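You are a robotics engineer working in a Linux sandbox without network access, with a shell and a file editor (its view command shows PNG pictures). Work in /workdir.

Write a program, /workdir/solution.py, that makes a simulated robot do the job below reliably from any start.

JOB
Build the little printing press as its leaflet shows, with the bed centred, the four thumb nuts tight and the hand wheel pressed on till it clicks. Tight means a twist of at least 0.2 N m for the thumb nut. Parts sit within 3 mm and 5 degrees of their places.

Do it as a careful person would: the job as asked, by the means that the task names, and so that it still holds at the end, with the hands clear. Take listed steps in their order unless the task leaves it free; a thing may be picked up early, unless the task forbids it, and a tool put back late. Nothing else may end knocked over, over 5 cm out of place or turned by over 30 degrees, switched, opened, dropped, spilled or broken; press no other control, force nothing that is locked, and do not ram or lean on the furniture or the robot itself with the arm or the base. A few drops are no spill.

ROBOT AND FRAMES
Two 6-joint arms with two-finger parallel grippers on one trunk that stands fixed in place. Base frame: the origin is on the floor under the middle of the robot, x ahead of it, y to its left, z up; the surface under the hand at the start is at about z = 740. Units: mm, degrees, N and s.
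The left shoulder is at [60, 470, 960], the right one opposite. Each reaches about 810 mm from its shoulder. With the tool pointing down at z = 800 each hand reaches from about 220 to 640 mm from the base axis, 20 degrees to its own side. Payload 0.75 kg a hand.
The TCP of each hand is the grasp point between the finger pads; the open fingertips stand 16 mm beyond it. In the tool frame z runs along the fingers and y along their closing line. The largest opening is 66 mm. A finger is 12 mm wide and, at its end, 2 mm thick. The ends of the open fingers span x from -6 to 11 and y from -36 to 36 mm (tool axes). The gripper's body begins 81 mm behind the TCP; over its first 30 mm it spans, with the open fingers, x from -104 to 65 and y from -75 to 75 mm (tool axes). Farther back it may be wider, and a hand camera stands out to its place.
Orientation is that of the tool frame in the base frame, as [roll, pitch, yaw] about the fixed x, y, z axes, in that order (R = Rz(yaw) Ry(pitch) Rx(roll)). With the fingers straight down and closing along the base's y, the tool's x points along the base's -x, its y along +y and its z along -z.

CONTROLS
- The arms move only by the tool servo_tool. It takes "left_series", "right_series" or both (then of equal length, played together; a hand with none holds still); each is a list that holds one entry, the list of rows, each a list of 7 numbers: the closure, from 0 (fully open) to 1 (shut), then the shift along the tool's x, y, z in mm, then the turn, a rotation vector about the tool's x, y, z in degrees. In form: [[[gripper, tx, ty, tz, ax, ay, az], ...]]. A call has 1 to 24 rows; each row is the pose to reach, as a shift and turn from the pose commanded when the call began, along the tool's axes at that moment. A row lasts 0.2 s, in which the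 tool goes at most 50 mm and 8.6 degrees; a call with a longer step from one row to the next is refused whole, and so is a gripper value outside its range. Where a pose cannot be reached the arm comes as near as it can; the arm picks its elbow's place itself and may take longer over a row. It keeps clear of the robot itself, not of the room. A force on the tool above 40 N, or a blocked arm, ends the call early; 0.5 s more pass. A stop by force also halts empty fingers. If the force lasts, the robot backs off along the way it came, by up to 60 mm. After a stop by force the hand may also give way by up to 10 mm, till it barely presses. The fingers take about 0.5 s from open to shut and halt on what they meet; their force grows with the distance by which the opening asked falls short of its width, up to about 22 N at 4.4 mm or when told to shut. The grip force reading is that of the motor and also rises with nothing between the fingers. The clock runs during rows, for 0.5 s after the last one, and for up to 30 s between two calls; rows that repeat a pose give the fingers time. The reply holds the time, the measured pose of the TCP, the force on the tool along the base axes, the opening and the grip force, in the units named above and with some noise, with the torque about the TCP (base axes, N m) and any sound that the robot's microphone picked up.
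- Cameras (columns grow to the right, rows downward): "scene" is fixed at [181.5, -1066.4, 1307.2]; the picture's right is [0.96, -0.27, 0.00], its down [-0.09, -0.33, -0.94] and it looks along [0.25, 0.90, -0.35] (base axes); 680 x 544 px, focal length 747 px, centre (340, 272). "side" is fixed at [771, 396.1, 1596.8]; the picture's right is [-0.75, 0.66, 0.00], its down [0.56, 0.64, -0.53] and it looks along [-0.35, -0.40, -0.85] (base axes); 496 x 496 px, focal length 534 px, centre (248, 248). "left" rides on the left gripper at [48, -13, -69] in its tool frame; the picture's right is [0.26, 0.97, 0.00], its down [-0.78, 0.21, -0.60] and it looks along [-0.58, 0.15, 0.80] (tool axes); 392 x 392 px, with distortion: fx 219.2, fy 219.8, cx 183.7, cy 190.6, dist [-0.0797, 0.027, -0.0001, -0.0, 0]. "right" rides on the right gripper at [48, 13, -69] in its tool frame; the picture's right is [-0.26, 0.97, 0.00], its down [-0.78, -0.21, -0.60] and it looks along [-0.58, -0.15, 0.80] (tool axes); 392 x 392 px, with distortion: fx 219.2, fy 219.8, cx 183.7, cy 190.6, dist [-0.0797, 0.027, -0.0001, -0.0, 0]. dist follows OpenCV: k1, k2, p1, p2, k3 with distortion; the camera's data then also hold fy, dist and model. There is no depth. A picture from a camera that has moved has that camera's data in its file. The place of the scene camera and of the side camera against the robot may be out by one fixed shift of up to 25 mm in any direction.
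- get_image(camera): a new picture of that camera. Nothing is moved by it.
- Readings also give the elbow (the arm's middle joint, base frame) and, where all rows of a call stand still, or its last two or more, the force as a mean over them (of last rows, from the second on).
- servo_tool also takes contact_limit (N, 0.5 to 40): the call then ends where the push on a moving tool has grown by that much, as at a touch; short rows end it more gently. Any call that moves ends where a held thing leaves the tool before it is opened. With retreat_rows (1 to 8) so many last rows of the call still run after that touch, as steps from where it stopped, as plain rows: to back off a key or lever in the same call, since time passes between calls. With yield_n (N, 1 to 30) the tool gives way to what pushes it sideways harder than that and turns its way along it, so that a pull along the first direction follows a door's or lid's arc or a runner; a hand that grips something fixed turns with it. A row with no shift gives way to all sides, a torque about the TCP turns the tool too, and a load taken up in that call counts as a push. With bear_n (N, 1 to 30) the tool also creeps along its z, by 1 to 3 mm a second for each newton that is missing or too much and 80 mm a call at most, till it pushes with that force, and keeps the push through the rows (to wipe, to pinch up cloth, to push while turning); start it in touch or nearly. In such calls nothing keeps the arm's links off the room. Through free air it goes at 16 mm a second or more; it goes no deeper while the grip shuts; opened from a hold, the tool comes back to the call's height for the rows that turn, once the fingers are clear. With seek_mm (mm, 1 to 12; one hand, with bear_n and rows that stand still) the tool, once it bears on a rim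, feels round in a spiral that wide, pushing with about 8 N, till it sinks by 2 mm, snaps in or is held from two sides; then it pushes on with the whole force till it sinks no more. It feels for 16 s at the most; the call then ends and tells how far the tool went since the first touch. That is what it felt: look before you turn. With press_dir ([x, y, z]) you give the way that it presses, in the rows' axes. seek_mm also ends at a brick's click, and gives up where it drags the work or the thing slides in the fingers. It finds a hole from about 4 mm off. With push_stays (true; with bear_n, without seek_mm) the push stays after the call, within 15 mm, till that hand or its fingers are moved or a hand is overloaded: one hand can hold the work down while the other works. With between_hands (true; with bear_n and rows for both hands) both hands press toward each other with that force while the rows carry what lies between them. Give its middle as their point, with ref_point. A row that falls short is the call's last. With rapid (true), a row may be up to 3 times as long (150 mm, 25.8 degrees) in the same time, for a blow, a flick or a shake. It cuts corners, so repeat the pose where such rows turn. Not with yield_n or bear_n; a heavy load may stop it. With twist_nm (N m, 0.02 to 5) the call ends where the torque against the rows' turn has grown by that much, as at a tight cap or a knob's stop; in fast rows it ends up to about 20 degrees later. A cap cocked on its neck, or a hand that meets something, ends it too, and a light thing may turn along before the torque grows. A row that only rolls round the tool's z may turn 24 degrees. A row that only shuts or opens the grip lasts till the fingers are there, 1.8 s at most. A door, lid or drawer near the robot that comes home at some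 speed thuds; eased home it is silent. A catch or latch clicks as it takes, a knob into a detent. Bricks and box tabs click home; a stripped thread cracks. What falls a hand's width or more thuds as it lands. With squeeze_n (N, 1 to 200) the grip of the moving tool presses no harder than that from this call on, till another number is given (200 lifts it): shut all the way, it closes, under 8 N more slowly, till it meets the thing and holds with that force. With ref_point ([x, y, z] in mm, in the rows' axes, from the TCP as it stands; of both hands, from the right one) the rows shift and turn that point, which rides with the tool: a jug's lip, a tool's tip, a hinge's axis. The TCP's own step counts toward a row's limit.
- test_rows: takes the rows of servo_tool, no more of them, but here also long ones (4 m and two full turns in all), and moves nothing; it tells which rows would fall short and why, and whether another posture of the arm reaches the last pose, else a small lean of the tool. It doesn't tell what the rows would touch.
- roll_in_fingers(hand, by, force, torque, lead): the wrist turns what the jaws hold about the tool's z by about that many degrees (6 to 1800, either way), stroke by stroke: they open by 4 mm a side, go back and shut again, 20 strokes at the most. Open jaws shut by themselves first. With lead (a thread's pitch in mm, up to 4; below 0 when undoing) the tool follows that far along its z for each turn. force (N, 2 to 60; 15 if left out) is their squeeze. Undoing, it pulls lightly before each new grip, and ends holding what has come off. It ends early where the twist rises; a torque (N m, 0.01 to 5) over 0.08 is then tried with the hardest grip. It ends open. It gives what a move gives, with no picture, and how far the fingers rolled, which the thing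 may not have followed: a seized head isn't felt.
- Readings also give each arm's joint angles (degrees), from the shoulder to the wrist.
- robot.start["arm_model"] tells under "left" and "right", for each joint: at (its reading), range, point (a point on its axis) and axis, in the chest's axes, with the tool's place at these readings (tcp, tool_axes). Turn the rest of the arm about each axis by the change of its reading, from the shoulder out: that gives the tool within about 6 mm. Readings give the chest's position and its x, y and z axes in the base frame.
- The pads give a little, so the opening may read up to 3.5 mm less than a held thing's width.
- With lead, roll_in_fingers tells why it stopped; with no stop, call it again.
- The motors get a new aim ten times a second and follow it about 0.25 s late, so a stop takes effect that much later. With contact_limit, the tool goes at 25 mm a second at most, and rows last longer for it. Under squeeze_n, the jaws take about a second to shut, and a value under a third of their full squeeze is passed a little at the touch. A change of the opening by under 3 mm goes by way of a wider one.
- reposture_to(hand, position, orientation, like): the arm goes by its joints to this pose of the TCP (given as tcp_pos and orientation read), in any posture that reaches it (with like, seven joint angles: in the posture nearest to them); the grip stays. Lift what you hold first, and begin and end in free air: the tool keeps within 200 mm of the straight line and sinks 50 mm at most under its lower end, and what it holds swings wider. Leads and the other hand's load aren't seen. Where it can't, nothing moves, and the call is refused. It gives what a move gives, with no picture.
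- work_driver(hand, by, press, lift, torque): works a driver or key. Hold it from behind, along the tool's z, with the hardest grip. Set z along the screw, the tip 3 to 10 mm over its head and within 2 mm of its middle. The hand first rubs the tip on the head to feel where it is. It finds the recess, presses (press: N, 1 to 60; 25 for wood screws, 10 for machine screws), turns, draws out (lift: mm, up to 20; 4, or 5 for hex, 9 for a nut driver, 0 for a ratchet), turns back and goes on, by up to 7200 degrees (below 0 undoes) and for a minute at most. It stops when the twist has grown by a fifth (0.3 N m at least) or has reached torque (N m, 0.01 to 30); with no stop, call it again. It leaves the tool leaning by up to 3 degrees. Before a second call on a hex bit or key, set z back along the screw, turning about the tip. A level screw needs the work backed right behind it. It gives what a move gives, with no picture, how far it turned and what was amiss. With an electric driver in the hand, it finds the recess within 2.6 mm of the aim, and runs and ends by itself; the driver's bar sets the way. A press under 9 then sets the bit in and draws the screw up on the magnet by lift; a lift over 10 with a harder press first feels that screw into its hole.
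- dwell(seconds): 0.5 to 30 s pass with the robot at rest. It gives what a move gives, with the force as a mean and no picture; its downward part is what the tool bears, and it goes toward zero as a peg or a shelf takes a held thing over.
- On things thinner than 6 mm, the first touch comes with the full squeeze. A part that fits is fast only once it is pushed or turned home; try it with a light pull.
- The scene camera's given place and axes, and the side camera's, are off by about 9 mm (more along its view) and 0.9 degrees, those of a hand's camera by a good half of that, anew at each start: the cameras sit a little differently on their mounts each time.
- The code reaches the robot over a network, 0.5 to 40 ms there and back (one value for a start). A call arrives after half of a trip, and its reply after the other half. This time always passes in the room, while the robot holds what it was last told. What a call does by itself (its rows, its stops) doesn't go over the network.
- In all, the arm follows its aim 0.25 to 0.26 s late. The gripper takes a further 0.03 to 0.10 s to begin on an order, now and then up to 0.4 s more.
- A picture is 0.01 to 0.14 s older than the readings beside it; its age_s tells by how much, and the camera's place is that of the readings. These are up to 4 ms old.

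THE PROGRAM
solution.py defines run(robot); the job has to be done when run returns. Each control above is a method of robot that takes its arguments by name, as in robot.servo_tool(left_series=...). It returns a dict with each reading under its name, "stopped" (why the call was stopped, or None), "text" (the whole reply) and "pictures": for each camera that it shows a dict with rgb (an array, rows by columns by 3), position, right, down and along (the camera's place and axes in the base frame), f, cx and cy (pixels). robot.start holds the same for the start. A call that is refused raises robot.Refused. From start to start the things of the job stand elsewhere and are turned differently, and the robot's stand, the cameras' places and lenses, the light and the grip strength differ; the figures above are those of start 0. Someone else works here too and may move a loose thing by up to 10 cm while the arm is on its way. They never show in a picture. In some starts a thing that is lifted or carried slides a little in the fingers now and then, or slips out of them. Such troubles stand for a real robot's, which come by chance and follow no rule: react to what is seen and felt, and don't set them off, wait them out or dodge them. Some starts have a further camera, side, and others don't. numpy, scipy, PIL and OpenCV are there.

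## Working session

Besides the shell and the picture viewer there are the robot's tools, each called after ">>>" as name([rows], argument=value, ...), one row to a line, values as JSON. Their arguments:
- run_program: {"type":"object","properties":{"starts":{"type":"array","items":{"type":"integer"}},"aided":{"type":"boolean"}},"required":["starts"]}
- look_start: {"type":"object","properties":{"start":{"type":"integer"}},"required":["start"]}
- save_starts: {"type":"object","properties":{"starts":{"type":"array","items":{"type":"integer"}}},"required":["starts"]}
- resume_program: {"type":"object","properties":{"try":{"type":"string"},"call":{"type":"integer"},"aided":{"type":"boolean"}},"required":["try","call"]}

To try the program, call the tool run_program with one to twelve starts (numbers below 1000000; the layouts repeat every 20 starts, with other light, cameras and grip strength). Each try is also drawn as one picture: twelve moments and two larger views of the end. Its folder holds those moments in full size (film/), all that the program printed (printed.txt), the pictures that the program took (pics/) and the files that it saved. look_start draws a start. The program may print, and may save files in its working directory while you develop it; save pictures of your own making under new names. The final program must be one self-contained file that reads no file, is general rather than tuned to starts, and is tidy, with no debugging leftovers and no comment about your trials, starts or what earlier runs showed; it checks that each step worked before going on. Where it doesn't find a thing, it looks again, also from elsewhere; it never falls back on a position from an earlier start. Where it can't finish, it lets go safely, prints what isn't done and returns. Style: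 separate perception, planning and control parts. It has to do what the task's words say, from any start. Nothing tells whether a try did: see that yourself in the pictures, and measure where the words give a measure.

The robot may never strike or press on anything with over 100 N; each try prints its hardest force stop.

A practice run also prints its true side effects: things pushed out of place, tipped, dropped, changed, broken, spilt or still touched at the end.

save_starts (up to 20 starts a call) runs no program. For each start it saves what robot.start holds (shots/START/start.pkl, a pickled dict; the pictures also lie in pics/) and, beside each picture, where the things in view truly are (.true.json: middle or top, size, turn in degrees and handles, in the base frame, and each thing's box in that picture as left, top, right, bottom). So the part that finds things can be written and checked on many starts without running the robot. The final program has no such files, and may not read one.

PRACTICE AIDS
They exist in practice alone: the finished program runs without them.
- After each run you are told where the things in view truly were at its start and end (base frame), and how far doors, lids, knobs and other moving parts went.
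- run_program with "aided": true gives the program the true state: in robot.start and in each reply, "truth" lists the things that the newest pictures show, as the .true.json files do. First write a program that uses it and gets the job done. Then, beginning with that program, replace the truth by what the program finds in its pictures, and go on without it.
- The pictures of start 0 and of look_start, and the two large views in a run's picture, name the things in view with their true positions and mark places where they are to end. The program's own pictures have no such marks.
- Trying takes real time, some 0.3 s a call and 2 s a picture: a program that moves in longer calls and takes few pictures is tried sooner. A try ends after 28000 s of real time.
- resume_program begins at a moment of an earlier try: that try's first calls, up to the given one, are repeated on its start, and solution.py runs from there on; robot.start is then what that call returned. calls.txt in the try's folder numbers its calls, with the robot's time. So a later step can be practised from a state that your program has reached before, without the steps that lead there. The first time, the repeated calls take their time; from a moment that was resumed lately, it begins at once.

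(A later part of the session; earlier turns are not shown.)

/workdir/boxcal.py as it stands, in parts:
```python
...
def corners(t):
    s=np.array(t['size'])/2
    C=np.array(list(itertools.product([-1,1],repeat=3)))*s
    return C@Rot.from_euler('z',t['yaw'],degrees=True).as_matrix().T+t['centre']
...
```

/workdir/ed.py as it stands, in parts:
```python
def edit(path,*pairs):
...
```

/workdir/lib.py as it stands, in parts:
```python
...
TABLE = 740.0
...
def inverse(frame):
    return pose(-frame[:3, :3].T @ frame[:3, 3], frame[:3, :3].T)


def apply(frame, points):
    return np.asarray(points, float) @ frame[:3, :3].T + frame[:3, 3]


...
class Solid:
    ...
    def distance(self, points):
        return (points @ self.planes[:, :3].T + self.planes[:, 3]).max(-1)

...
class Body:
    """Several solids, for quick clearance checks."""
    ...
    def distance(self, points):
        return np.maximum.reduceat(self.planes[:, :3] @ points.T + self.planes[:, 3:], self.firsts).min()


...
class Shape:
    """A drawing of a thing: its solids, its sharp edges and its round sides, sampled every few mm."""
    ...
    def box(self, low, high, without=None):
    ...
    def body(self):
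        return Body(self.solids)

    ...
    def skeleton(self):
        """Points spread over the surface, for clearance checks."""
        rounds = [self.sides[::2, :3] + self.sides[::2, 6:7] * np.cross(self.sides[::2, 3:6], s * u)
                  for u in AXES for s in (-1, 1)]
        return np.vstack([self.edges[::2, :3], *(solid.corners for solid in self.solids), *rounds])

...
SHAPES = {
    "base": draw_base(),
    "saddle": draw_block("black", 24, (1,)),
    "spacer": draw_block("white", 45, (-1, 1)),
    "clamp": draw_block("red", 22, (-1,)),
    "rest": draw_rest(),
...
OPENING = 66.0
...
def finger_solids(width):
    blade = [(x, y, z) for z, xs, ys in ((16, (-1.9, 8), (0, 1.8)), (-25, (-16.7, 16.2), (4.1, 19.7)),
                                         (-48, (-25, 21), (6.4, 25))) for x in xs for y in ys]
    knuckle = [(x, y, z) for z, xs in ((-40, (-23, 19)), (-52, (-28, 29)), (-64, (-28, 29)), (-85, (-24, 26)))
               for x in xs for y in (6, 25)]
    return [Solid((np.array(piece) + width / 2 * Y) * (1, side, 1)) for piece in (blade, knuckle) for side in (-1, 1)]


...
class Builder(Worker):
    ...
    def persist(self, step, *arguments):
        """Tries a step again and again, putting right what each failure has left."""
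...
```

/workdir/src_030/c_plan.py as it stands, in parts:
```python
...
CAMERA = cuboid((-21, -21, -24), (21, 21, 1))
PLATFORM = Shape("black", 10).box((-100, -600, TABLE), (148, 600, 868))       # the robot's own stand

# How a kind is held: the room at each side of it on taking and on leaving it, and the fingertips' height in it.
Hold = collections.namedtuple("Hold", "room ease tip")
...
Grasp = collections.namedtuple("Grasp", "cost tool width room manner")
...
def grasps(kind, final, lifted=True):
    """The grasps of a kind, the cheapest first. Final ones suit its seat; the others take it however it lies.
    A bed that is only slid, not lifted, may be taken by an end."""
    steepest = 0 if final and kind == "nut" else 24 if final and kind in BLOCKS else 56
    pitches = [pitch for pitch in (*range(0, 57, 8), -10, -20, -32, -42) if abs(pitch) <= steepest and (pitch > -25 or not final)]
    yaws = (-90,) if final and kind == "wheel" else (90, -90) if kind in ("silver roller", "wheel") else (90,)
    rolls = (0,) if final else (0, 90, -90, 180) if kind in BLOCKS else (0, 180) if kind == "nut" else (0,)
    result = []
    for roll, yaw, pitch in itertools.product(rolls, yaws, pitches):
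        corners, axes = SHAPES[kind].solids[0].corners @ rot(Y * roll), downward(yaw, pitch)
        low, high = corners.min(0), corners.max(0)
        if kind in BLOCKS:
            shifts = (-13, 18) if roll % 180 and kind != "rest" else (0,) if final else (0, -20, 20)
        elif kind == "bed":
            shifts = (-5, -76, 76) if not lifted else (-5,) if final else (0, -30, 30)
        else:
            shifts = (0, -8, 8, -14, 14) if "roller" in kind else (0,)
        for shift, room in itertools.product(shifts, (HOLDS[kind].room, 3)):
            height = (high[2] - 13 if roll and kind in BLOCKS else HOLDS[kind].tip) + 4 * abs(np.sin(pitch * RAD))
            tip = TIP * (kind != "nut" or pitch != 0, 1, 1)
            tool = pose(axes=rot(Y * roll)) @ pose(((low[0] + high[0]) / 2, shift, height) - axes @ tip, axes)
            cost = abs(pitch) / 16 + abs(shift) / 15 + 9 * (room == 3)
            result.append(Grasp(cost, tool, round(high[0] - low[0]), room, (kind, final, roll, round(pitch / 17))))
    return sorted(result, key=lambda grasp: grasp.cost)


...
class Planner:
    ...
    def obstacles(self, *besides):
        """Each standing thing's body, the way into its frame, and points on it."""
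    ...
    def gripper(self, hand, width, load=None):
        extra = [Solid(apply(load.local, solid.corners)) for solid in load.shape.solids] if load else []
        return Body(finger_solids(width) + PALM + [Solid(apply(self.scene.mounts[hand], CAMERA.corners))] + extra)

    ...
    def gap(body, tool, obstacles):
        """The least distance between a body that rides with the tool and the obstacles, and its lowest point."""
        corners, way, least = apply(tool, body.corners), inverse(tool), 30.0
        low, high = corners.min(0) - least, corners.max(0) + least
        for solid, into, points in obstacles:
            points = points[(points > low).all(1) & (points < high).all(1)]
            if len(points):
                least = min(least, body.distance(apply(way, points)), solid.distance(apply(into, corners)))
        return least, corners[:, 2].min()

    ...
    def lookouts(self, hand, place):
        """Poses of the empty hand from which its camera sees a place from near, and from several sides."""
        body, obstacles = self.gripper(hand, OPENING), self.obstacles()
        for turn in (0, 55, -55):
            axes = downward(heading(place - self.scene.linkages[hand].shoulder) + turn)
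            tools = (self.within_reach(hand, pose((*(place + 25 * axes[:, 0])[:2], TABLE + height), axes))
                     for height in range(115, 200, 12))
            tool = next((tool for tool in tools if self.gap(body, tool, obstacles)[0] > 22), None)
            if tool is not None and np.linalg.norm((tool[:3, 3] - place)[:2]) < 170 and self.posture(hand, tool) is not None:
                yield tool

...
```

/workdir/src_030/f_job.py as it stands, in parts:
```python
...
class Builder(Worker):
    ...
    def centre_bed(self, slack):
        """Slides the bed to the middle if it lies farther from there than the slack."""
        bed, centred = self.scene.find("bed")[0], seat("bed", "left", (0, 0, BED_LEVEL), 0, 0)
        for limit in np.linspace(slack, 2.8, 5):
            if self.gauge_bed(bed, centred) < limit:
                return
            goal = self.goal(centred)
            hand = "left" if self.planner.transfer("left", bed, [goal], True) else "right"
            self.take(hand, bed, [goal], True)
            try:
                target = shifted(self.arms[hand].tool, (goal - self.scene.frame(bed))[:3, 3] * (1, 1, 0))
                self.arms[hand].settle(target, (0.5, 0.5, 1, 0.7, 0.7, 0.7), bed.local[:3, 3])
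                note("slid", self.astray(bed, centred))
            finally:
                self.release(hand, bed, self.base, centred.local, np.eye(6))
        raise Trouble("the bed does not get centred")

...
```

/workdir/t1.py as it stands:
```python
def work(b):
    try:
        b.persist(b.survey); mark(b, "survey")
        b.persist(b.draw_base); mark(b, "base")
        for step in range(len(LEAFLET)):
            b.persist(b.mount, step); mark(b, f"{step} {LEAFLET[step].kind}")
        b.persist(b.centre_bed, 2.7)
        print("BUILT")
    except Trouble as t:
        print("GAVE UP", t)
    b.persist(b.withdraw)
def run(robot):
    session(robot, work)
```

View /workdir/v/a.png

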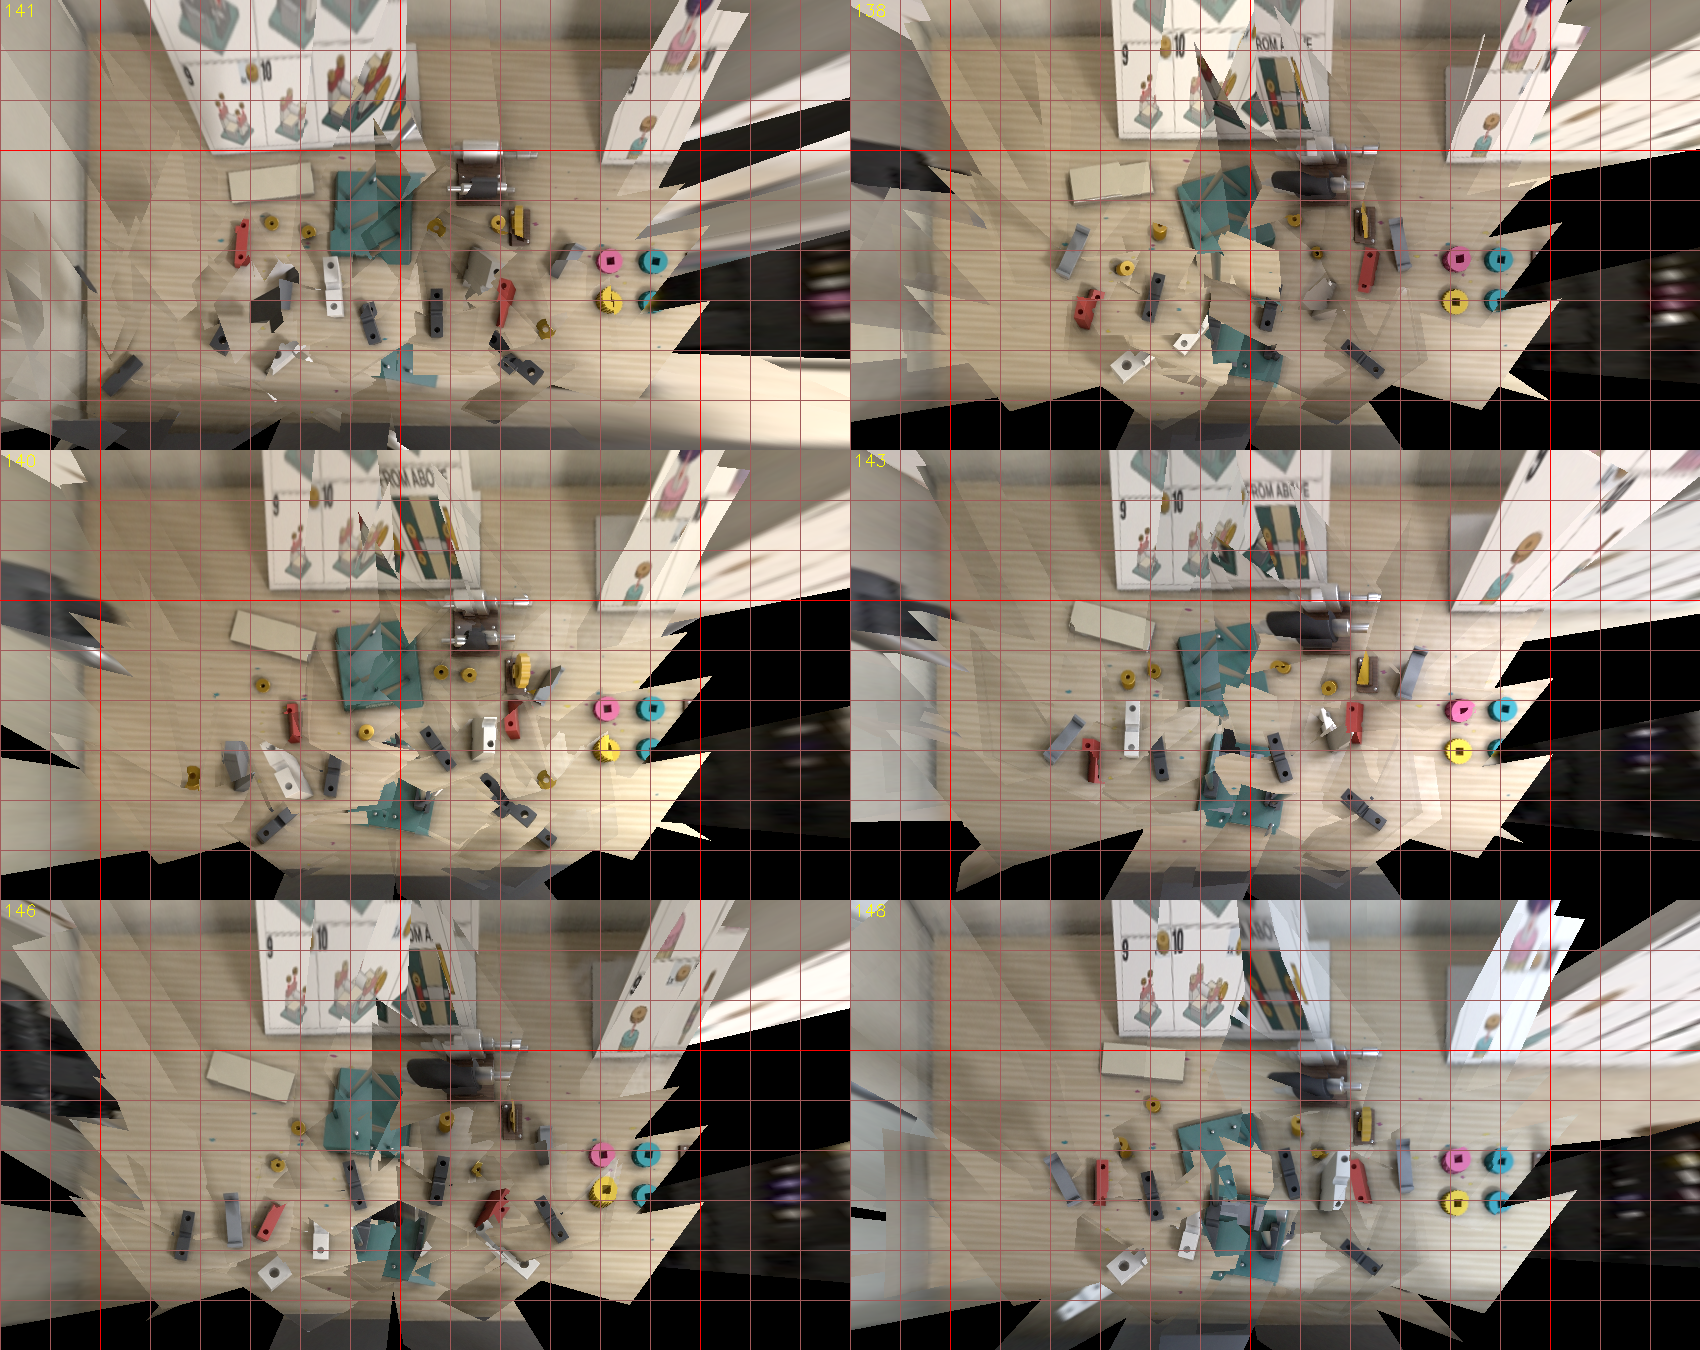

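```bash
cd /workdir && cat mk.sh && cat > e_.py <<'E'
from ed import edit
edit('src/c_plan.py',
('''PLATFORM = Shape("black", 10).box((-100, -600, TABLE), (148, 600, 868))       # the robot's own stand
''','''PLATFORM = Shape("black", 10).box((-100, -600, TABLE), (148, 600, 868))       # the robot's own stand
WALL = 622.0                            # a wall runs along the table's left edge, at this y
'''),
('''    result = []
    for roll, yaw, pitch in itertools.product(rolls, yaws, pitches):''','''    lips, result = SHAPES["rest"].skeleton[SHAPES["rest"].skeleton[:, 2] > 19], []
    for roll, yaw, pitch in itertools.product(rolls, yaws, pitches):'''),
('''            cost = abs(pitch) / 16 + abs(shift) / 15 + 9 * (room == 3)
            result.append(Grasp(cost, tool, round(high[0] - low[0]), room, (kind, final, roll, round(pitch / 17))))
''','''            cost, width = abs(pitch) / 16 + abs(shift) / 15 + 9 * (room == 3), round(high[0] - low[0])
            if kind == "rest" and roll % 180 and Body(finger_solids(width)).distance(apply(inverse(tool), lips)) < 4:
                continue
            result.append(Grasp(cost, tool, width, room, (kind, final, roll, round(pitch / 17))))
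'''),
('''        corners, way, least = apply(tool, body.corners), inverse(tool), 30.0
''','''        corners, way = apply(tool, body.corners), inverse(tool)
        least = min(30.0, WALL - corners[:, 1].max())
'''),
('''        body, obstacles = self.gripper(hand, OPENING), self.obstacles()
        for turn in (0, 55, -55):''','''        body, obstacles = self.gripper(hand, OPENING), self.obstacles()
        place = place - Y * max(place[1] - (WALL - 150), 0)
        for turn in (0, 55, -55):'''))
edit('src/f_job.py',
('''for limit in np.linspace(slack, 2.8, 5):''','''for limit in (slack, 1.8, 2.1, 2.4, 2.8):'''))
E
python e_.py && ./mk.sh t1.py && cat mock.py | head -80
```

```text
#!/bin/sh
# usage: mk.sh [dev tail]; without one, builds the final program (note(...) lines are dropped)
cd /workdir
cat src/[a-x]_*.py > lib.py
if [ -n "$1" ]; then cat lib.py src/y_rec.py "$@" > solution.py; else grep -v '^ *note(' lib.py > solution.py; fi
python3 -m py_compile solution.py
"""mock.py START [tip...]: runs the job's planning and control on believed truth, with a perfect arm"""
from dv import *
import traceback
QUIET=True
def note(*a):
    if not QUIET or a[0] in('TROUBLE','DROPPED'): print(*a)
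    elif a[0]=='pick': print(a[1][0]+':'+str(a[2])+(f'/{a[5]}' if a[5] else '')+(f'w{a[6]}' if a[2].kind in BLOCKS and a[6]!=20 else ''),end=' ',flush=True)
import dv;dv.note=note
GOOD=Fit(np.eye(4),None,None,1,1,1,1000,1)
def make(n):
    start=pickle.load(open(f'shots/{n}/start.pkl','rb'))
    class R: pass
    R.start=start;R.Refused=type('Refused',(Exception,),{})
    b=Builder(R);S=b.scene
    T={}
    for f in glob.glob(f'shots/{n}/**/*.true.json',recursive=True):
        d=json.load(open(f));d=d if isinstance(d,list) else d['things']
        for t in d:
            if 'centre' in t: T[t['name'],tuple(np.round(t['centre']))]=t
    for k,F in truths(T.values())+[('wheel',pose((552,-230,773),rot(Z*180)))]:
        if k in ROUND: S.stands.append(F[:3,3])
        if k=='base' and abs(wrapped(heading(F[:3,0])+90))>45: F=F@pose(axes=rot(Z*180))
        S.put(S.add(k),None,F,np.eye(6))
    b.clock=0;b.last=None;b.warn=set()
    tr=b.planner.transfer
    def transfer(*a,**k):
        p=tr(*a,**k)
        if p: b.last=p
        return p
    b.planner.transfer=transfer
    def send(moves,**o):
        stopped=None
        for arm,(rows,cmd) in moves.items():
            O=arm.linkage.links(arm.command)[0];prev=np.zeros(6)
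            for r in rows:
                r=np.array(r[1:]);d=offset(nudged(np.eye(4),prev),nudged(np.eye(4),r));prev=r
                assert np.linalg.norm(d[:3])<=50 and (np.linalg.norm(d[3:])<=8.6 or np.abs(d[:5]).max()<1e-6 and abs(d[5])<=24),d
            assert len(rows)<=24
            w=OPENING*(1-arm.closure)
            if arm.closure==1:
                tip=apply(arm.tool,TIP);L=b.load(arm.hand)
                near=min(S.things,key=lambda t:t.shape.body.distance(apply(inverse(S.frame(t)),tip[None]))-3*(t.kind=='nut'))
                w=L.grasp.width if L else 8 if near.kind=='base' else 26 if near.kind=='nut' else b.last.grasp.width
                if 'twist_nm' in o and near.local[2,3]<115: stopped='torque'
            arm.linkage.width=w
            q0=arm.angles;arm.command=cmd;arm.linkage.angles=cmd-arm.SAG-arm.sense*arm.PLAY if np.abs(cmd-arm.SAG-arm.sense*arm.PLAY-q0).max()>0.01 else q0
            if sys._getframe(2).f_code.co_name=='press_on': arm.linkage.angles=q0;b.rig.snapped=True
            lim=arm.linkage.limits
            assert (arm.angles>lim[:,0]).all() and (arm.angles<lim[:,1]).all(),arm.angles
            tip=apply(arm.tool,TIP)
            for t in S.things:
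                if t.kind=='base' and any(f.name in('draw_base','release') for f in traceback.extract_stack()): continue
                if t.holder in HANDS or t.shape.body.distance(apply(inverse(S.frame(t)),tip[None]))<3: continue
                F=S.frame(t);g,low=b.planner.gap(b.planner.gripper(arm.hand,w),arm.tool,[(t.shape.body,inverse(F),apply(F,t.shape.skeleton))])
                who=[f.name for f in traceback.extract_stack()[-6:-1]]
                if (g<1.5 or low<TABLE) and (t,who[0]) not in b.warn: b.warn.add((t,who[0]));print('   NEAR',arm.hand,t,round(g,1),round(low,1),who)
        b.clock+=0.5+0.2*len(rows)
        b.rig.reply={'clock':round(b.clock),'heard':'click','left_force':0,'right_force':0,'left_moment':[0,0,.45],'right_moment':[0,0,.45]}
        return stopped
    b.rig.send=send
    def look(hand,doubted=None):
        b.clock+=1.5
        for t in S.things: t.fit=GOOD;t.lost=False
    b.look=look
    return b
def tip(b,kind,turn,i=0):
    t=b.scene.find(kind)[i];A=t.local[:3,:3]@rot(turn);p=t.local[:2,3]+((-70,0) if kind=='wheel' else 0);t.local=pose((*p,TABLE+resting_height(kind,rot(turn))),A)
def job(b,steps=range(16)):
    b.persist(b.draw_base)
    b.base.local=pose((326,12,TABLE),rot(Z*-98))
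    for s in steps: b.persist(b.mount,s)
    b.persist(b.withdraw)
if __name__=='__main__':
    for n in eval(sys.argv[1]):
        t0=time.time();b=make(n);print('=====',n,b.scene.missing())
        if len(sys.argv)>2: exec(sys.argv[2])
        try: job(b)
        except Trouble as t: print('GAVE UP',t)
        print('clock',round(b.clock),'cpu',round(time.time()-t0))
```

```bash
cd /workdir && export OMP_NUM_THREADS=1; (timeout 500 python mock.py "range(0,10)" > /tmp/m1.txt 2>&1 &) ; timeout 500 python mock.py "range(10,20)" "tip(b,'rest',Y*90);tip(b,'rest',Y*-90,1)" > /tmp/m2.txt 2>&1; sleep 5; cut -c1-420 /tmp/m1.txt /tmp/m2.txt
```

```text
===== 0 []
l:saddle r:saddle l:nut r:nut/20 l:saddle/8 r:saddle r:black roller/18 l:rest r:rest l:spacer r:spacer l:clamp l:nut l:bed TROUBLE the bed does not show on its rests 534 
l:bed/32 l:bed TROUBLE the bed does not show on its rests 631 
l:bed/32 l:bed/10 TROUBLE the bed does not show on its rests 729 
l:bed/32 l:bed/10 TROUBLE the bed does not show on its rests 827 
l:bed/32 l:bed/16 TROUBLE the bed does not show on its rests 923 
l:bed/32 l:bed/16 TROUBLE the bed does not show on its rests 1020 
l:bed/32 l:bed TROUBLE the bed does not show on its rests 1118 
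l:bed/32 l:bed/10 TROUBLE the bed does not show on its rests 1215 
l:bed/32 l:bed/16 TROUBLE the bed does not show on its rests 1312 
l:bed/32 l:bed TROUBLE the bed does not show on its rests 1409 
l:bed/32 l:bed/10 TROUBLE the bed does not show on its rests 1507 
l:bed/32 l:bed/16 TROUBLE the bed does not show on its rests 1604 
GAVE UP the bed does not show on its rests
clock 1605 cpu 50
===== 1 []
l:spacer l:saddle r:saddle r:nut/20 l:saddle r:saddle r:black roller/24 l:rest r:rest l:spacer r:spacer l:bed/16 TROUBLE the bed does not show on its rests 471 
l:bed/32 l:bed TROUBLE the bed does not show on its rests 567 
l:bed/32 l:bed TROUBLE the bed does not show on its rests 663 
l:bed/32 l:bed/10 TROUBLE the bed does not show on its rests 760 
l:bed/32 l:bed/10 TROUBLE the bed does not show on its rests 857 
l:bed/32 l:bed/16 TROUBLE the bed does not show on its rests 952 
l:bed/32 l:bed TROUBLE the bed does not show on its rests 1048 
l:bed/32 l:bed/32 TROUBLE the bed does not show on its rests 1144 
l:bed/32 l:bed/32 TROUBLE the bed does not show on its rests 1239 
l:bed/32 l:bed/10 TROUBLE the bed does not show on its rests 1336 
l:bed/32 l:bed/16 TROUBLE the bed does not show on its rests 1431 
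l:bed/32 l:bed TROUBLE the bed does not show on its rests 1528 
GAVE UP the bed does not show on its rests
clock 1529 cpu 46
===== 2 []
l:spacer r:saddle/16 r:clamp r:nut/20 l:saddle r:saddle r:black roller/24 l:rest r:rest l:spacer r:spacer l:nut/8 l:nut l:bed TROUBLE the bed does not show on its rests 528 
l:bed/32 TROUBLE the left arm has no free way to [308. 434. 795.] 550 
TROUBLE the left arm has no free way to [308. 434. 795.] 554 
TROUBLE the left arm has no free way to [308. 434. 795.] 555 
TROUBLE the left arm has no free way to [308. 434. 795.] 557 
TROUBLE the left arm has no free way to [308. 434. 795.] 558 
TROUBLE the left arm has no free way to [308. 434. 795.] 560 
TROUBLE the left arm has no free way to [308. 434. 795.] 561 
TROUBLE the left arm has no free way to [308. 434. 795.] 562 
TROUBLE the left arm has no free way to [308. 434. 795.] 564 
TROUBLE the left arm has no free way to [308. 434. 795.] 565 
TROUBLE the left arm has no free way to [308. 434. 795.] 567 
GAVE UP the left arm has no free way to [308. 434. 795.]
clock 567 cpu 26
===== 3 []
r:saddle r:nut/20 l:saddle r:saddle r:black roller/24 l:rest r:rest l:spacer r:spacer l:nut l:nut l:bed TROUBLE the bed does not show on its rests 481 
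l:bed/32 l:bed TROUBLE the bed does not show on its rests 579 
l:bed/32 l:bed/10 TROUBLE the bed does not show on its rests 678 
l:bed/32 l:bed/10 TROUBLE the bed does not show on its rests 776 
l:bed/32 l:bed/16 TROUBLE the bed does not show on its rests 873 
l:bed/32 l:bed/16 TROUBLE the bed does not show on its rests 971 
l:bed/32 l:bed TROUBLE the bed does not show on its rests 1069 
l:bed/32 l:bed/32 TROUBLE the bed does not show on its rests 1166 
l:bed/32 l:bed/32 TROUBLE the bed does not show on its rests 1264 
l:bed/32 l:bed/10 TROUBLE the bed does not show on its rests 1362 
l:bed/32 l:bed/16 TROUBLE the bed does not show on its rests 1460 
l:bed/32 l:bed TROUBLE the bed does not show on its rests 1558 
GAVE UP the bed does not show on its rests
clock 1559 cpu 45
===== 4 []
l:spacer r:saddle l:saddle/24 r:saddle r:black roller/18 l:rest r:rest l:spacer r:spacer l:bed/32 TROUBLE the bed does not show on its rests 427 
l:bed/32 l:bed TROUBLE the bed does not show on its rests 537 
l:bed/32 l:bed TROUBLE the bed does not show on its rests 647 
l:bed/32 l:bed/10 TROUBLE the bed does not show on its rests 756 
l:bed/32 l:bed/10 TROUBLE the bed does not show on its rests 866 
l:bed/32 l:bed/16 TROUBLE the bed does not show on its rests 976 
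l:bed/32 l:bed/16 TROUBLE the bed does not show on its rests 1086 
l:bed/32 l:bed TROUBLE the bed does not show on its rests 1195 
l:bed/32 l:bed/10 TROUBLE the bed does not show on its rests 1305 
l:bed/32 l:bed/16 TROUBLE the bed does not show on its rests 1415 
l:bed/32 l:bed TROUBLE the bed does not show on its rests 1524 
l:bed/32 l:bed/32 TROUBLE the bed does not show on its rests 1634 
GAVE UP the bed does not show on its rests
clock 1636 cpu 47
===== 5 []
l:saddle r:saddle l:saddle r:saddle r:black roller/24 l:rest r:rest l:spacer r:spacer l:bed TROUBLE the bed does not show on its rests 414 
l:bed/32 l:bed TROUBLE the bed does not show on its rests 513 
l:bed/32 l:bed/10 TROUBLE the bed does not show on its rests 612 
l:bed/32 l:bed/10 TROUBLE the bed does not show on its rests 710 
l:bed/32 l:bed TROUBLE the bed does not show on its rests 809 
l:bed/32 l:bed/32 TROUBLE the bed does not show on its rests 907 
l:bed/32 l:bed/32 TROUBLE the bed does not show on its rests 1006 
l:bed/32 l:bed/10 TROUBLE the bed does not show on its rests 1104 
l:bed/32 l:bed/16 TROUBLE the bed does not show on its rests 1211 
l:bed/32 l:bed/16 TROUBLE the bed does not show on its rests 1318 
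l:bed/32 l:bed TROUBLE the bed does not show on its rests 1417 
l:bed/32 l:bed/32 TROUBLE the bed does not show on its rests 1515 
GAVE UP the bed does not show on its rests
clock 1517 cpu 46
===== 6 []
l:spacer r:spacer l:saddle r:saddle l:saddle r:saddle r:black roller/18 l:rest r:rest l:spacer r:spacer l:bed TROUBLE the bed does not show on its rests 479 
l:bed/32 l:bed TROUBLE the bed does not show on its rests 578 
l:bed/32 l:bed/10 TROUBLE the bed does not show on its rests 678 
l:bed/32 l:bed/10 TROUBLE the bed does not show on its rests 778 
l:bed/32 l:bed/16 TROUBLE the bed does not show on its rests 876 
l:bed/32 l:bed/16 TROUBLE the bed does not show on its rests 975 
l:bed/32 l:bed TROUBLE the bed does not show on its rests 1074 
l:bed/32 l:bed/32 TROUBLE the bed does not show on its rests 1174 
l:bed/32 l:bed/32 TROUBLE the bed does not show on its rests 1273 
l:bed/32 l:bed/10 TROUBLE the bed does not show on its rests 1373 
l:bed/32 l:bed/16 TROUBLE the bed does not show on its rests 1471 
l:bed/32 l:bed TROUBLE the bed does not show on its rests 1571 
GAVE UP the bed does not show on its rests
clock 1572 cpu 49
===== 7 []
r:spacer l:saddle r:saddle/16 l:clamp r:clamp r:nut/32 l:saddle r:saddle r:black roller/18 l:rest r:rest l:spacer r:spacer l:bed/24 TROUBLE the bed does not show on its rests 523 
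l:bed/32 l:bed TROUBLE the bed does not show on its rests 619 
l:bed/32 l:bed TROUBLE the bed does not show on its rests 716 
l:bed/32 l:bed/10 TROUBLE the bed does not show on its rests 812 
l:bed/32 l:bed/10 TROUBLE the bed does not show on its rests 909 
l:bed/32 l:bed/16 TROUBLE the bed does not show on its rests 1004 
l:bed/32 l:bed TROUBLE the bed does not show on its rests 1101 
l:bed/32 l:bed/32 TROUBLE the bed does not show on its rests 1196 
l:bed/32 l:bed/32 TROUBLE the bed does not show on its rests 1291 
l:bed/32 l:bed/10 TROUBLE the bed does not show on its rests 1388 
l:bed/32 l:bed/16 TROUBLE the bed does not show on its rests 1484 
l:bed/32 l:bed TROUBLE the bed does not show on its rests 1580 
GAVE UP the bed does not show on its rests
clock 1581 cpu 48
===== 8 []
l:spacer r:saddle/8 l:saddle r:saddle r:black roller/18 l:rest r:rest l:spacer r:spacer l:nut/8 l:nut l:bed TROUBLE the bed does not show on its rests 467 
l:bed/32 l:bed TROUBLE the bed does not show on its rests 566 
l:bed/32 l:bed/10 TROUBLE the bed does not show on its rests 664 
l:bed/32 l:bed/10 TROUBLE the bed does not show on its rests 763 
l:bed/32 l:bed/16 TROUBLE the bed does not show on its rests 860 
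l:bed/32 l:bed/16 TROUBLE the bed does not show on its rests 958 
l:bed/32 l:bed TROUBLE the bed does not show on its rests 1056 
l:bed/32 l:bed/32 TROUBLE the bed does not show on its rests 1154 
l:bed/32 l:bed/32 TROUBLE the bed does not show on its rests 1252 
l:bed/32 l:bed/10 TROUBLE the bed does not show on its rests 1350 
l:bed/32 l:bed/16 TROUBLE the bed does not show on its rests 1448 
l:bed/32 l:bed TROUBLE the bed does not show on its rests 1546 
GAVE UP the bed does not show on its rests
clock 1548 cpu 40
===== 9 []
r:spacer l:saddle r:saddle r:clamp l:nut l:saddle r:saddle r:black roller/18 l:rest r:rest l:spacer r:spacer l:nut l:bed TROUBLE the bed does not show on its rests 526 
l:bed/32 l:bed TROUBLE the bed does not show on its rests 624 
l:bed/32 l:bed/10 TROUBLE the bed does not show on its rests 722 
l:bed/32 l:bed/10 TROUBLE the bed does not show on its rests 821 
l:bed/32 l:bed/16 TROUBLE the bed does not show on its rests 918 
l:bed/32 l:bed/16 TROUBLE the bed does not show on its rests 1015 
l:bed/32 l:bed TROUBLE the bed does not show on its rests 1113 
l:bed/32 l:bed/32 TROUBLE the bed does not show on its rests 1210 
l:bed/32 l:bed/32 TROUBLE the bed does not show on its rests 1308 
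l:bed/32 l:bed/10 TROUBLE the bed does not show on its rests 1406 
l:bed/32 l:bed/16 TROUBLE the bed does not show on its rests 1504 
l:bed/32 l:bed TROUBLE the bed does not show on its rests 1601 
GAVE UP the bed does not show on its rests
clock 1603 cpu 43
===== 10 []
r:spacer r:saddle l:nut l:saddle r:saddle r:black roller/18    NEAR left clamp 0.3 746.4 ['pick', 'take', 'line', 'follow', 'play']
l:rest/32w40 l:rest/50 l:rest/8 r:rest/40w40 r:rest/58 r:rest l:spacer r:spacer l:bed/8 TROUBLE the bed does not show on its rests 543 
l:bed/32 l:bed TROUBLE the bed does not show on its rests 642 
l:bed/32 l:bed/10 TROUBLE the bed does not show on its rests 741 
l:bed/32 l:bed/10 TROUBLE the bed does not show on its rests 840 
l:bed/32 l:bed/16 TROUBLE the bed does not show on its rests 938 
l:bed/32 l:bed/16 TROUBLE the bed does not show on its rests 1036 
l:bed/32 l:bed TROUBLE the bed does not show on its rests 1135 
l:bed/32 l:bed/32 TROUBLE the bed does not show on its rests 1233 
l:bed/32 l:bed/32 TROUBLE the bed does not show on its rests 1331 
l:bed/32 l:bed/10 TROUBLE the bed does not show on its rests 1430 
l:bed/32 l:bed/16 TROUBLE the bed does not show on its rests 1528 
l:bed/32 l:bed TROUBLE the bed does not show on its rests 1626 
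GAVE UP the bed does not show on its rests
clock 1628 cpu 53
===== 11 []
l:spacer r:saddle l:saddle r:saddle r:black roller/18 l:rest/40w40 l:rest/34 l:rest r:rest/32w40 r:rest/42 r:rest l:spacer r:spacer l:nut l:nut l:bed TROUBLE the bed does not show on its rests 586 
l:bed/32 l:bed TROUBLE the bed does not show on its rests 684 
l:bed/32 l:bed/10 TROUBLE the bed does not show on its rests 783 
l:bed/32 l:bed/10 TROUBLE the bed does not show on its rests 882 
l:bed/32 l:bed/16 TROUBLE the bed does not show on its rests 980 
l:bed/32 l:bed/16 TROUBLE the bed does not show on its rests 1079 
l:bed/32 l:bed TROUBLE the bed does not show on its rests 1177 
l:bed/32 l:bed/32 TROUBLE the bed does not show on its rests 1276 
l:bed/32 l:bed/32 TROUBLE the bed does not show on its rests 1374 
l:bed/32 l:bed/10 TROUBLE the bed does not show on its rests 1473 
l:bed/32 l:bed/16 TROUBLE the bed does not show on its rests 1571 
l:bed/32 l:bed TROUBLE the bed does not show on its rests 1670 
GAVE UP the bed does not show on its rests
clock 1671 cpu 53
===== 12 []
r:spacer l:nut r:nut/24 r:nut/8 l:saddle r:saddle r:black roller/18 l:restw40 l:rest/32w40 l:rest/34 l:rest r:rest/32w40 r:rest/50 r:rest l:spacer r:spacer l:nut l:bed TROUBLE the bed does not show on its rests 636 
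l:bed/32 l:bed TROUBLE the bed does not show on its rests 734 
l:bed/32 l:bed/10 TROUBLE the bed does not show on its rests 832 
l:bed/32 l:bed/10 TROUBLE the bed does not show on its rests 931 
l:bed/32 l:bed/16 TROUBLE the bed does not show on its rests 1028 
l:bed/32 l:bed/16 TROUBLE the bed does not show on its rests 1125 
l:bed/32 l:bed TROUBLE the bed does not show on its rests 1224 
l:bed/32 l:bed/32 TROUBLE the bed does not show on its rests 1321 
l:bed/32 l:bed/32 TROUBLE the bed does not show on its rests 1418 
l:bed/32 l:bed/10 TROUBLE the bed does not show on its rests 1517 
l:bed/32 l:bed/16 TROUBLE the bed does not show on its rests 1614 
l:bed/32 l:bed TROUBLE the bed does not show on its rests 1712 
GAVE UP the bed does not show on its rests
clock 1714 cpu 67
===== 13 []
l:spacer r:spacer r:saddle l:saddle r:saddle r:black roller/18 l:rest/32w40 l:rest/42 l:rest r:rest/40w40 r:rest/50 r:rest l:spacer r:spacer l:bed/8 TROUBLE the bed does not show on its rests 548 
l:bed/32 l:bed TROUBLE the bed does not show on its rests 650 
l:bed/32 l:bed/10 TROUBLE the bed does not show on its rests 751 
l:bed/32 l:bed/10 TROUBLE the bed does not show on its rests 852 
l:bed/32 l:bed/16 TROUBLE the bed does not show on its rests 953 
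l:bed/32 l:bed/16 TROUBLE the bed does not show on its rests 1053 
l:bed/32 l:bed TROUBLE the bed does not show on its rests 1154 
l:bed/32 l:bed/32 TROUBLE the bed does not show on its rests 1256 
l:bed/32 l:bed/32 TROUBLE the bed does not show on its rests 1358 
l:bed/32 l:bed/10 TROUBLE the bed does not show on its rests 1459 
l:bed/32 l:bed/16 TROUBLE the bed does not show on its rests 1560 
l:bed/32 l:bed TROUBLE the bed does not show on its rests 1661 
GAVE UP the bed does not show on its rests
clock 1662 cpu 63
===== 14 []
r:spacer l:saddle/8 r:saddle l:saddle/8 r:saddle r:black roller/24 l:rest/32w40 l:rest/50 l:rest r:rest/32w40 r:rest/48 r:rest l:spacer r:spacer l:nut/8 l:nut l:bed TROUBLE the bed does not show on its rests 619 
l:bed/32 l:bed TROUBLE the bed does not show on its rests 717 
l:bed/32 l:bed/10 TROUBLE the bed does not show on its rests 816 
l:bed/32 l:bed/10 TROUBLE the bed does not show on its rests 914 
l:bed/32 l:bed/16 TROUBLE the bed does not show on its rests 1012 
l:bed/32 l:bed/16 TROUBLE the bed does not show on its rests 1109 
l:bed/32 l:bed TROUBLE the bed does not show on its rests 1207 
l:bed/32 l:bed/32 TROUBLE the bed does not show on its rests 1305 
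l:bed/32 l:bed/32 TROUBLE the bed does not show on its rests 1403 
l:bed/32 l:bed/10 TROUBLE the bed does not show on its rests 1501 
l:bed/32 l:bed/16 TROUBLE the bed does not show on its rests 1599 
l:bed/32 l:bed TROUBLE the bed does not show on its rests 1697 
GAVE UP the bed does not show on its rests
clock 1699 cpu 63
===== 15 []
l:spacer l:saddle r:saddle r:nut/20 l:saddle/8 r:saddle r:black roller/18 l:rest/42w40 l:rest/48 l:rest r:rest/32w40 r:rest/42 r:rest l:spacer r:spacer l:nut l:bed TROUBLE the bed does not show on its rests 617 
l:bed/32 l:bed TROUBLE the bed does not show on its rests 715 
l:bed/32 l:bed/10 TROUBLE the bed does not show on its rests 814 
l:bed/32 l:bed/10 TROUBLE the bed does not show on its rests 912 
l:bed/32 l:bed/16 TROUBLE the bed does not show on its rests 1010 
l:bed/32 l:bed/16 TROUBLE the bed does not show on its rests 1107 
l:bed/32 l:bed TROUBLE the bed does not show on its rests 1206 
l:bed/32 l:bed/32 TROUBLE the bed does not show on its rests 1303 
l:bed/32 l:bed/32 TROUBLE the bed does not show on its rests 1401 
l:bed/32 l:bed/10 TROUBLE the bed does not show on its rests 1499 
l:bed/32 l:bed/16 TROUBLE the bed does not show on its rests 1597 
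l:bed/32 l:bed TROUBLE the bed does not show on its rests 1695 
GAVE UP the bed does not show on its rests
clock 1696 cpu 53
===== 16 []
r:spacer l:saddle l:saddle r:saddle r:black roller/18 l:rest/32w40 l:rest/50 l:rest r:rest/32w40 r:rest/50 r:rest l:spacer r:spacer l:bed/16 TROUBLE the bed does not show on its rests 524 
l:bed/32 l:bed TROUBLE the bed does not show on its rests 625 
l:bed/32 l:bed TROUBLE the bed does not show on its rests 726 
l:bed/32 l:bed/10 TROUBLE the bed does not show on its rests 827 
l:bed/32 l:bed/10 TROUBLE the bed does not show on its rests 928 
l:bed/32 l:bed/16 TROUBLE the bed does not show on its rests 1029 
l:bed/32 l:bed TROUBLE the bed does not show on its rests 1130 
l:bed/32 l:bed/32 TROUBLE the bed does not show on its rests 1232 
l:bed/32 l:bed/32 TROUBLE the bed does not show on its rests 1334 
l:bed/32 l:bed/10 TROUBLE the bed does not show on its rests 1435 
l:bed/32 l:bed/16 TROUBLE the bed does not show on its rests 1536 
l:bed/32 l:bed TROUBLE the bed does not show on its rests 1637 
GAVE UP the bed does not show on its rests
clock 1638 cpu 51
===== 17 []
r:saddle/8 l:saddle r:saddle r:black roller/18 l:rest/40w40 l:rest/58 l:rest r:rest/40w40 r:rest/50 r:rest l:spacer r:spacer l:clamp l:bed TROUBLE the bed does not show on its rests 537 
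l:bed/32 l:bed TROUBLE the bed does not show on its rests 636 
l:bed/32 l:bed/10 TROUBLE the bed does not show on its rests 735 
l:bed/32 l:bed/10 TROUBLE the bed does not show on its rests 834 
l:bed/32 l:bed TROUBLE the bed does not show on its rests 932 
l:bed/32 l:bed/32 TROUBLE the bed does not show on its rests 1030 
l:bed/32 l:bed/32 TROUBLE the bed does not show on its rests 1128 
l:bed/32 l:bed/10 TROUBLE the bed does not show on its rests 1227 
l:bed/32 l:bed/16 TROUBLE the bed does not show on its rests 1335 
l:bed/32 l:bed/16 TROUBLE the bed does not show on its rests 1443 
l:bed/32 l:bed TROUBLE the bed does not show on its rests 1541 
l:bed/32 l:bed/32 TROUBLE the bed does not show on its rests 1639 
GAVE UP the bed does not show on its rests
clock 1641 cpu 54
===== 18 []
l:spacer r:saddle l:saddle r:saddle r:black roller/18 l:rest/32w40 l:rest/42 l:rest r:restw40 r:rest/32w40 r:rest/48 r:rest l:spacer r:spacer l:bed/16 TROUBLE the bed does not show on its rests 560 
l:bed/32 l:bed TROUBLE the bed does not show on its rests 656 
l:bed/32 l:bed TROUBLE the bed does not show on its rests 752 
l:bed/32 l:bed/10 TROUBLE the bed does not show on its rests 849 
l:bed/32 l:bed/10 TROUBLE the bed does not show on its rests 945 
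l:bed/32 l:bed/16 TROUBLE the bed does not show on its rests 1040 
l:bed/32 l:bed TROUBLE the bed does not show on its rests 1136 
l:bed/32 l:bed/32 
```

```bash
cd /workdir && sed -n 250,458p src/b_vision.py
```

```text
def spreads(*values):
    return np.diag(np.square(values, dtype=float))


def outer_spreads(frame, *values):
    """Spreads along and about the axes in which a frame is given, as the covariance of its own nudge."""
    turn = carried(pose(axes=frame[:3, :3]))
    return turn @ spreads(*values) @ turn.T


def on_table(places, beyond=0):
    return (places[..., :2] > WORK_LOW - beyond).all(-1) & (places[..., :2] < WORK_HIGH + beyond).all(-1)


class Thing:
    """A part, with its pose in whatever holds it: the table (None), the base, or a hand (by its name)."""

    def __init__(self, kind, slot):
        self.kind, self.shape, self.slot = kind, SHAPES[kind], slot
        self.holder, self.local = None, np.eye(4)
        self.fit = None         # in the newest picture
        self.lost = False
        self.grasp = None       # by which it was last taken
        self.unseen = 0         # in how many pictures running it did not show as it is held
        self.faith = None       # how well pictures bear out which way up it is, once that has been in doubt

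    def __repr__(self):
        return self.kind


class Scene:
    """A Kalman filter over the poses of all things and the errors of both arms."""

    def __init__(self, start):
        self.linkages = {hand: Linkage(start, hand) for hand in HANDS}
        self.slots = {hand: np.arange(Linkage.SIZE) + i * Linkage.SIZE for i, hand in enumerate(HANDS)}
        self.mounts, self.looked, self.bends = {}, {}, {}
        for hand in HANDS:
            self.mounts[hand] = inverse(read_pose(start, hand)) @ camera_pose(start["pictures"][hand])
            self.looked[hand] = self.linkages[hand].angles
        self.cov = spreads(*np.tile(Linkage.SPREAD, 2))
        self.things, self.stands, self.hints = [], [], []
        self.sought = None      # the kind that is being searched for
        self.finger_looks = dict.fromkeys(HANDS, 0)
        self.table_tones = {hand: [] for hand in HANDS}

    def find(self, kind):
        return [thing for thing in self.things if thing.kind == kind]

    def present(self, besides=None):
        """The things whose place is known."""
        return [thing for thing in self.things if not (thing is besides or thing.lost or getattr(thing.holder, "lost", False))]

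    def on_stand(self, frame):
        return any(np.linalg.norm(frame[:2, 3] - stand[:2]) < 45 for stand in self.stands)

    def riders(self, holder):
        return [thing for thing in self.things if thing.holder is holder]

    def frame(self, item):
        """Where a thing, a hand's tool or the room (None) is."""
        if item is None:
            return np.eye(4)
        if item in HANDS:
            return self.linkages[item].true_tool(self.linkages[item].angles)
        return self.frame(item.holder) @ item.local

    def mount(self, hand):
        return nudged(self.mounts[hand], self.linkages[hand].errors[Linkage.MOUNT])

    def camera(self, hand):
        return self.frame(hand) @ self.mount(hand)

    def gain(self, item):
        """The nudge of an item's frame for a change of the filter's state."""
        gain = np.zeros((6, len(self.cov)))
        if item in HANDS:
            if item not in self.bends or self.bends[item][0] is not self.linkages[item].angles:
                self.bends[item] = self.linkages[item].angles, self.linkages[item].sensitivity(self.linkages[item].angles)
            gain[:, self.slots[item]] = self.bends[item][1]
        elif item is not None:
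            gain = carried(item.local) @ self.gain(item.holder)
            gain[:, item.slot] += np.eye(6)
        return gain

    def camera_gain(self, hand, seen):
        """The nudge of a frame that rides with the camera at the pose seen."""
        gain = carried(self.mount(hand)) @ self.gain(hand)
        gain[:, self.slots[hand][Linkage.MOUNT]] += np.eye(6)
        return carried(seen) @ gain

    def update(self, gain, info, pull):
        across = self.cov @ gain.T
        weight = across @ np.linalg.inv(np.eye(6) + info @ gain @ across)
        change = weight @ pull
        self.cov -= weight @ info @ across.T
        self.cov = (self.cov + self.cov.T) / 2
        for hand in HANDS:
            self.linkages[hand].errors += change[self.slots[hand]]
        for thing in self.things:
            thing.local = nudged(thing.local, change[thing.slot])

    def loosen(self, thing, cov):
        self.cov[np.ix_(thing.slot, thing.slot)] += cov

    def put(self, thing, holder, local, cov):
        """Forgets what was known of a thing's pose and sets it anew."""
        thing.holder, thing.local, thing.lost = holder, local, False
        self.cov[thing.slot], self.cov[:, thing.slot] = 0, 0
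        self.loosen(thing, cov)

    def hand_over(self, thing, holder):
        """Keeps a thing where it is and lets it ride with another holder from now on."""
        local = inverse(self.frame(holder)) @ self.frame(thing)
        change = np.eye(len(self.cov))
        change[thing.slot] = self.gain(thing) - carried(local) @ self.gain(holder)
        self.cov = change @ self.cov @ change.T
        thing.holder, thing.local = holder, local

    def add(self, kind):
        thing = Thing(kind, np.arange(6) + len(self.cov))
        self.cov = np.pad(self.cov, (0, 6))
        self.things.append(thing)
        return thing

    def observe(self, hand, picture, doubted=None):
        """Takes in a picture. doubted maps things to what their covariance may have grown by."""
        self.linkages[hand].refine(camera_pose(picture) @ inverse(self.mounts[hand]))
        self.forget_play(hand)
        view, doubted = View(picture), doubted or {}
        view.classify(self.bare_table(view, hand, 0, self.present()), self.table_tones[hand])
        if self.finger_looks[hand] < 4 and self.linkages[hand].width > 30 and all(thing.holder != hand for thing in self.things):
            self.fit_fingers(view, hand)
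        for thing in self.things:
            thing.fit = None
        strayed = [thing for thing in self.things if thing.lost]
        for thing in sorted(self.things, key=lambda t: (t.holder != hand, t in doubted, ORDER.index(t.kind))):
            self.track(view, hand, thing, doubted.get(thing))
        self.discover(view, hand)
        for thing in strayed:
            if thing.lost and (thing.kind == "base" or self.possible(thing.kind, thing.local)):
                thing.lost = False
                self.track(view, hand, thing, None, strict=True)
                thing.lost = thing.fit is None
        return view

    def forget_play(self, hand):
        """The part of the arm's error that changes with its posture fades as it moves."""
        kept = np.exp(-np.linalg.norm(self.linkages[hand].angles - self.looked[hand]) / 25)
        slots = self.slots[hand][Linkage.PLAY]
        self.cov[slots] *= kept
        self.cov[:, slots] *= kept
        self.cov[slots, slots] += (1 - kept ** 2) * Linkage.SPREAD[Linkage.PLAY] ** 2
        self.linkages[hand].errors[Linkage.PLAY] *= kept
        self.looked[hand] = self.linkages[hand].angles

    def fit_fingers(self, view, hand):
        rows = finger_outline(self.linkages[hand].width)

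        def visible(frame):
            return rows[view.shows(apply(frame, rows[:, :3]))], 1.0

        seen = inverse(self.mount(hand))
        gain = self.gain(hand) - self.camera_gain(hand, seen)
        fit = view.fit(visible, "dark", seen, gain @ self.cov @ gain.T + spreads(0.3, 0.3, 0.3, 0, 0, 0))
        if fit and fit.support > 0.72:
            self.update(gain, fit.info / 2, fit.pull(seen) / 2)
            self.finger_looks[hand] += 1

    def screens(self, hand, things):
        """The fingers and these things, as they stand in the camera's way: solids, the way into their frame, and a
        safety margin."""
        camera = self.camera(hand)
        return [(finger_solids(self.linkages[hand].width), self.mount(hand), 1.2)] + [
            (thing.shape.solids, inverse(self.frame(thing)) @ camera, 0.8) for thing in things]

    def bare_table(self, view, hand, beyond, covers):
        """The cells of the picture's grid that look at the table and at none of the things that cover it."""
        camera = self.camera(hand)
        places = view.ground(camera, TABLE)
        points = apply(inverse(camera), places.reshape(-1, 3))
        bare = on_table(places, beyond).ravel() & view.shows(points)
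        bare[bare] = ~hidden(points[bare], self.screens(hand, covers), 2)
        return bare.reshape(places.shape[:2])

    @staticmethod
    def visibility(view, shape, screens, riders=()):
        """A function that gives, for a frame, the rows of the shape's outline that show and their share of it."""
        def visible(frame):
            rows = shape.outline(frame, view.up)
            rows = rows[~hidden(apply(frame, rows[:, :3]), [(shape.solids, inverse(frame), -0.4)])]
            points = apply(frame, rows[:, :3])
            shown = view.shows(points)
            own = [(rider.shape.solids, inverse(frame @ rider.local), 0.8) for rider in riders]
            shown[shown] = ~hidden(points[shown], screens + own)
            return rows[shown], rows[shown, 9].sum() / (rows[:, 9].sum() + 1e-9)
        return visible

    def fit_shape(self, view, shape, screens, seen, cov, riders=()):
        fit = view.fit(self.visibility(view, shape, screens, riders), shape.colour, seen,
                       cov + spreads(0, 0, 0, 0, shape.spin, 0), shape.step)
        return fit.unspun(seen) if fit and shape.spin else fit

    def track(self, view, hand, thing, doubt, strict=False):
        """Fits a thing about where it is expected. A mounted one is believed to have moved only on clear evidence."""
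        seen = inverse(self.camera(hand)) @ self.frame(thing)
        distance = np.linalg.norm(seen[:3, 3])
        if thing not in self.present() or distance > 520 or not view.shows(apply(seen, thing.shape.edges[:, :3])).any():
```

```bash
cd /workdir && cat > e_.py <<'E'
from ed import edit
edit('src/c_plan.py',
('''WALL = 622.0                            # a wall runs along the table's left edge, at this y
''','''LEFT_LIMIT = 618.0                      # beyond this y, a wall runs along the table
'''),
('''        least = min(30.0, WALL - corners[:, 1].max())
''','''        least = 30.0 if corners[:, 1].max() < LEFT_LIMIT else 0.0
'''),
('''(WALL - 150)''','''(LEFT_LIMIT - 140)'''))
edit('mock.py',("        b.clock+=1.5\n","        b.clock+=1.5;S.cov*=0.01\n"),
("    b.persist(b.withdraw)","    b.persist(b.centre_bed,2.7);b.persist(b.withdraw)"))
E
python e_.py && ./mk.sh t1.py; export OMP_NUM_THREADS=1; (timeout 250 python mock.py "range(0,8)" > /tmp/m1.txt 2>&1 &) ; timeout 250 python mock.py "range(12,20)" > /tmp/m2.txt 2>&1; sleep 5; cat /tmp/m1.txt /tmp/m2.txt | grep -oE "=====.*|TROUBLE.*|GAVE.*|NEAR.{30}|clock.*|Error.*" | tr '\n' ' '
```

```text
===== 0 [] clock 1200 cpu 22 ===== 1 [] clock 1119 cpu 20 ===== 2 [] clock 1193 cpu 26 ===== 3 [] clock 1126 cpu 26 ===== 4 [] clock 1096 cpu 22 ===== 5 [] clock 1082 cpu 20 ===== 6 [] clock 1145 cpu 22 ===== 7 [] ===== 12 [] clock 1146 cpu 19 ===== 13 [] clock 1105 cpu 17 ===== 14 [] clock 1166 cpu 23 ===== 15 [] clock 1152 cpu 27 ===== 16 [] clock 1077 cpu 22 ===== 17 [] clock 1140 cpu 29 ===== 18 [] clock 1081 cpu 18 ===== 19 [] clock 1186 cpu 24 
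```

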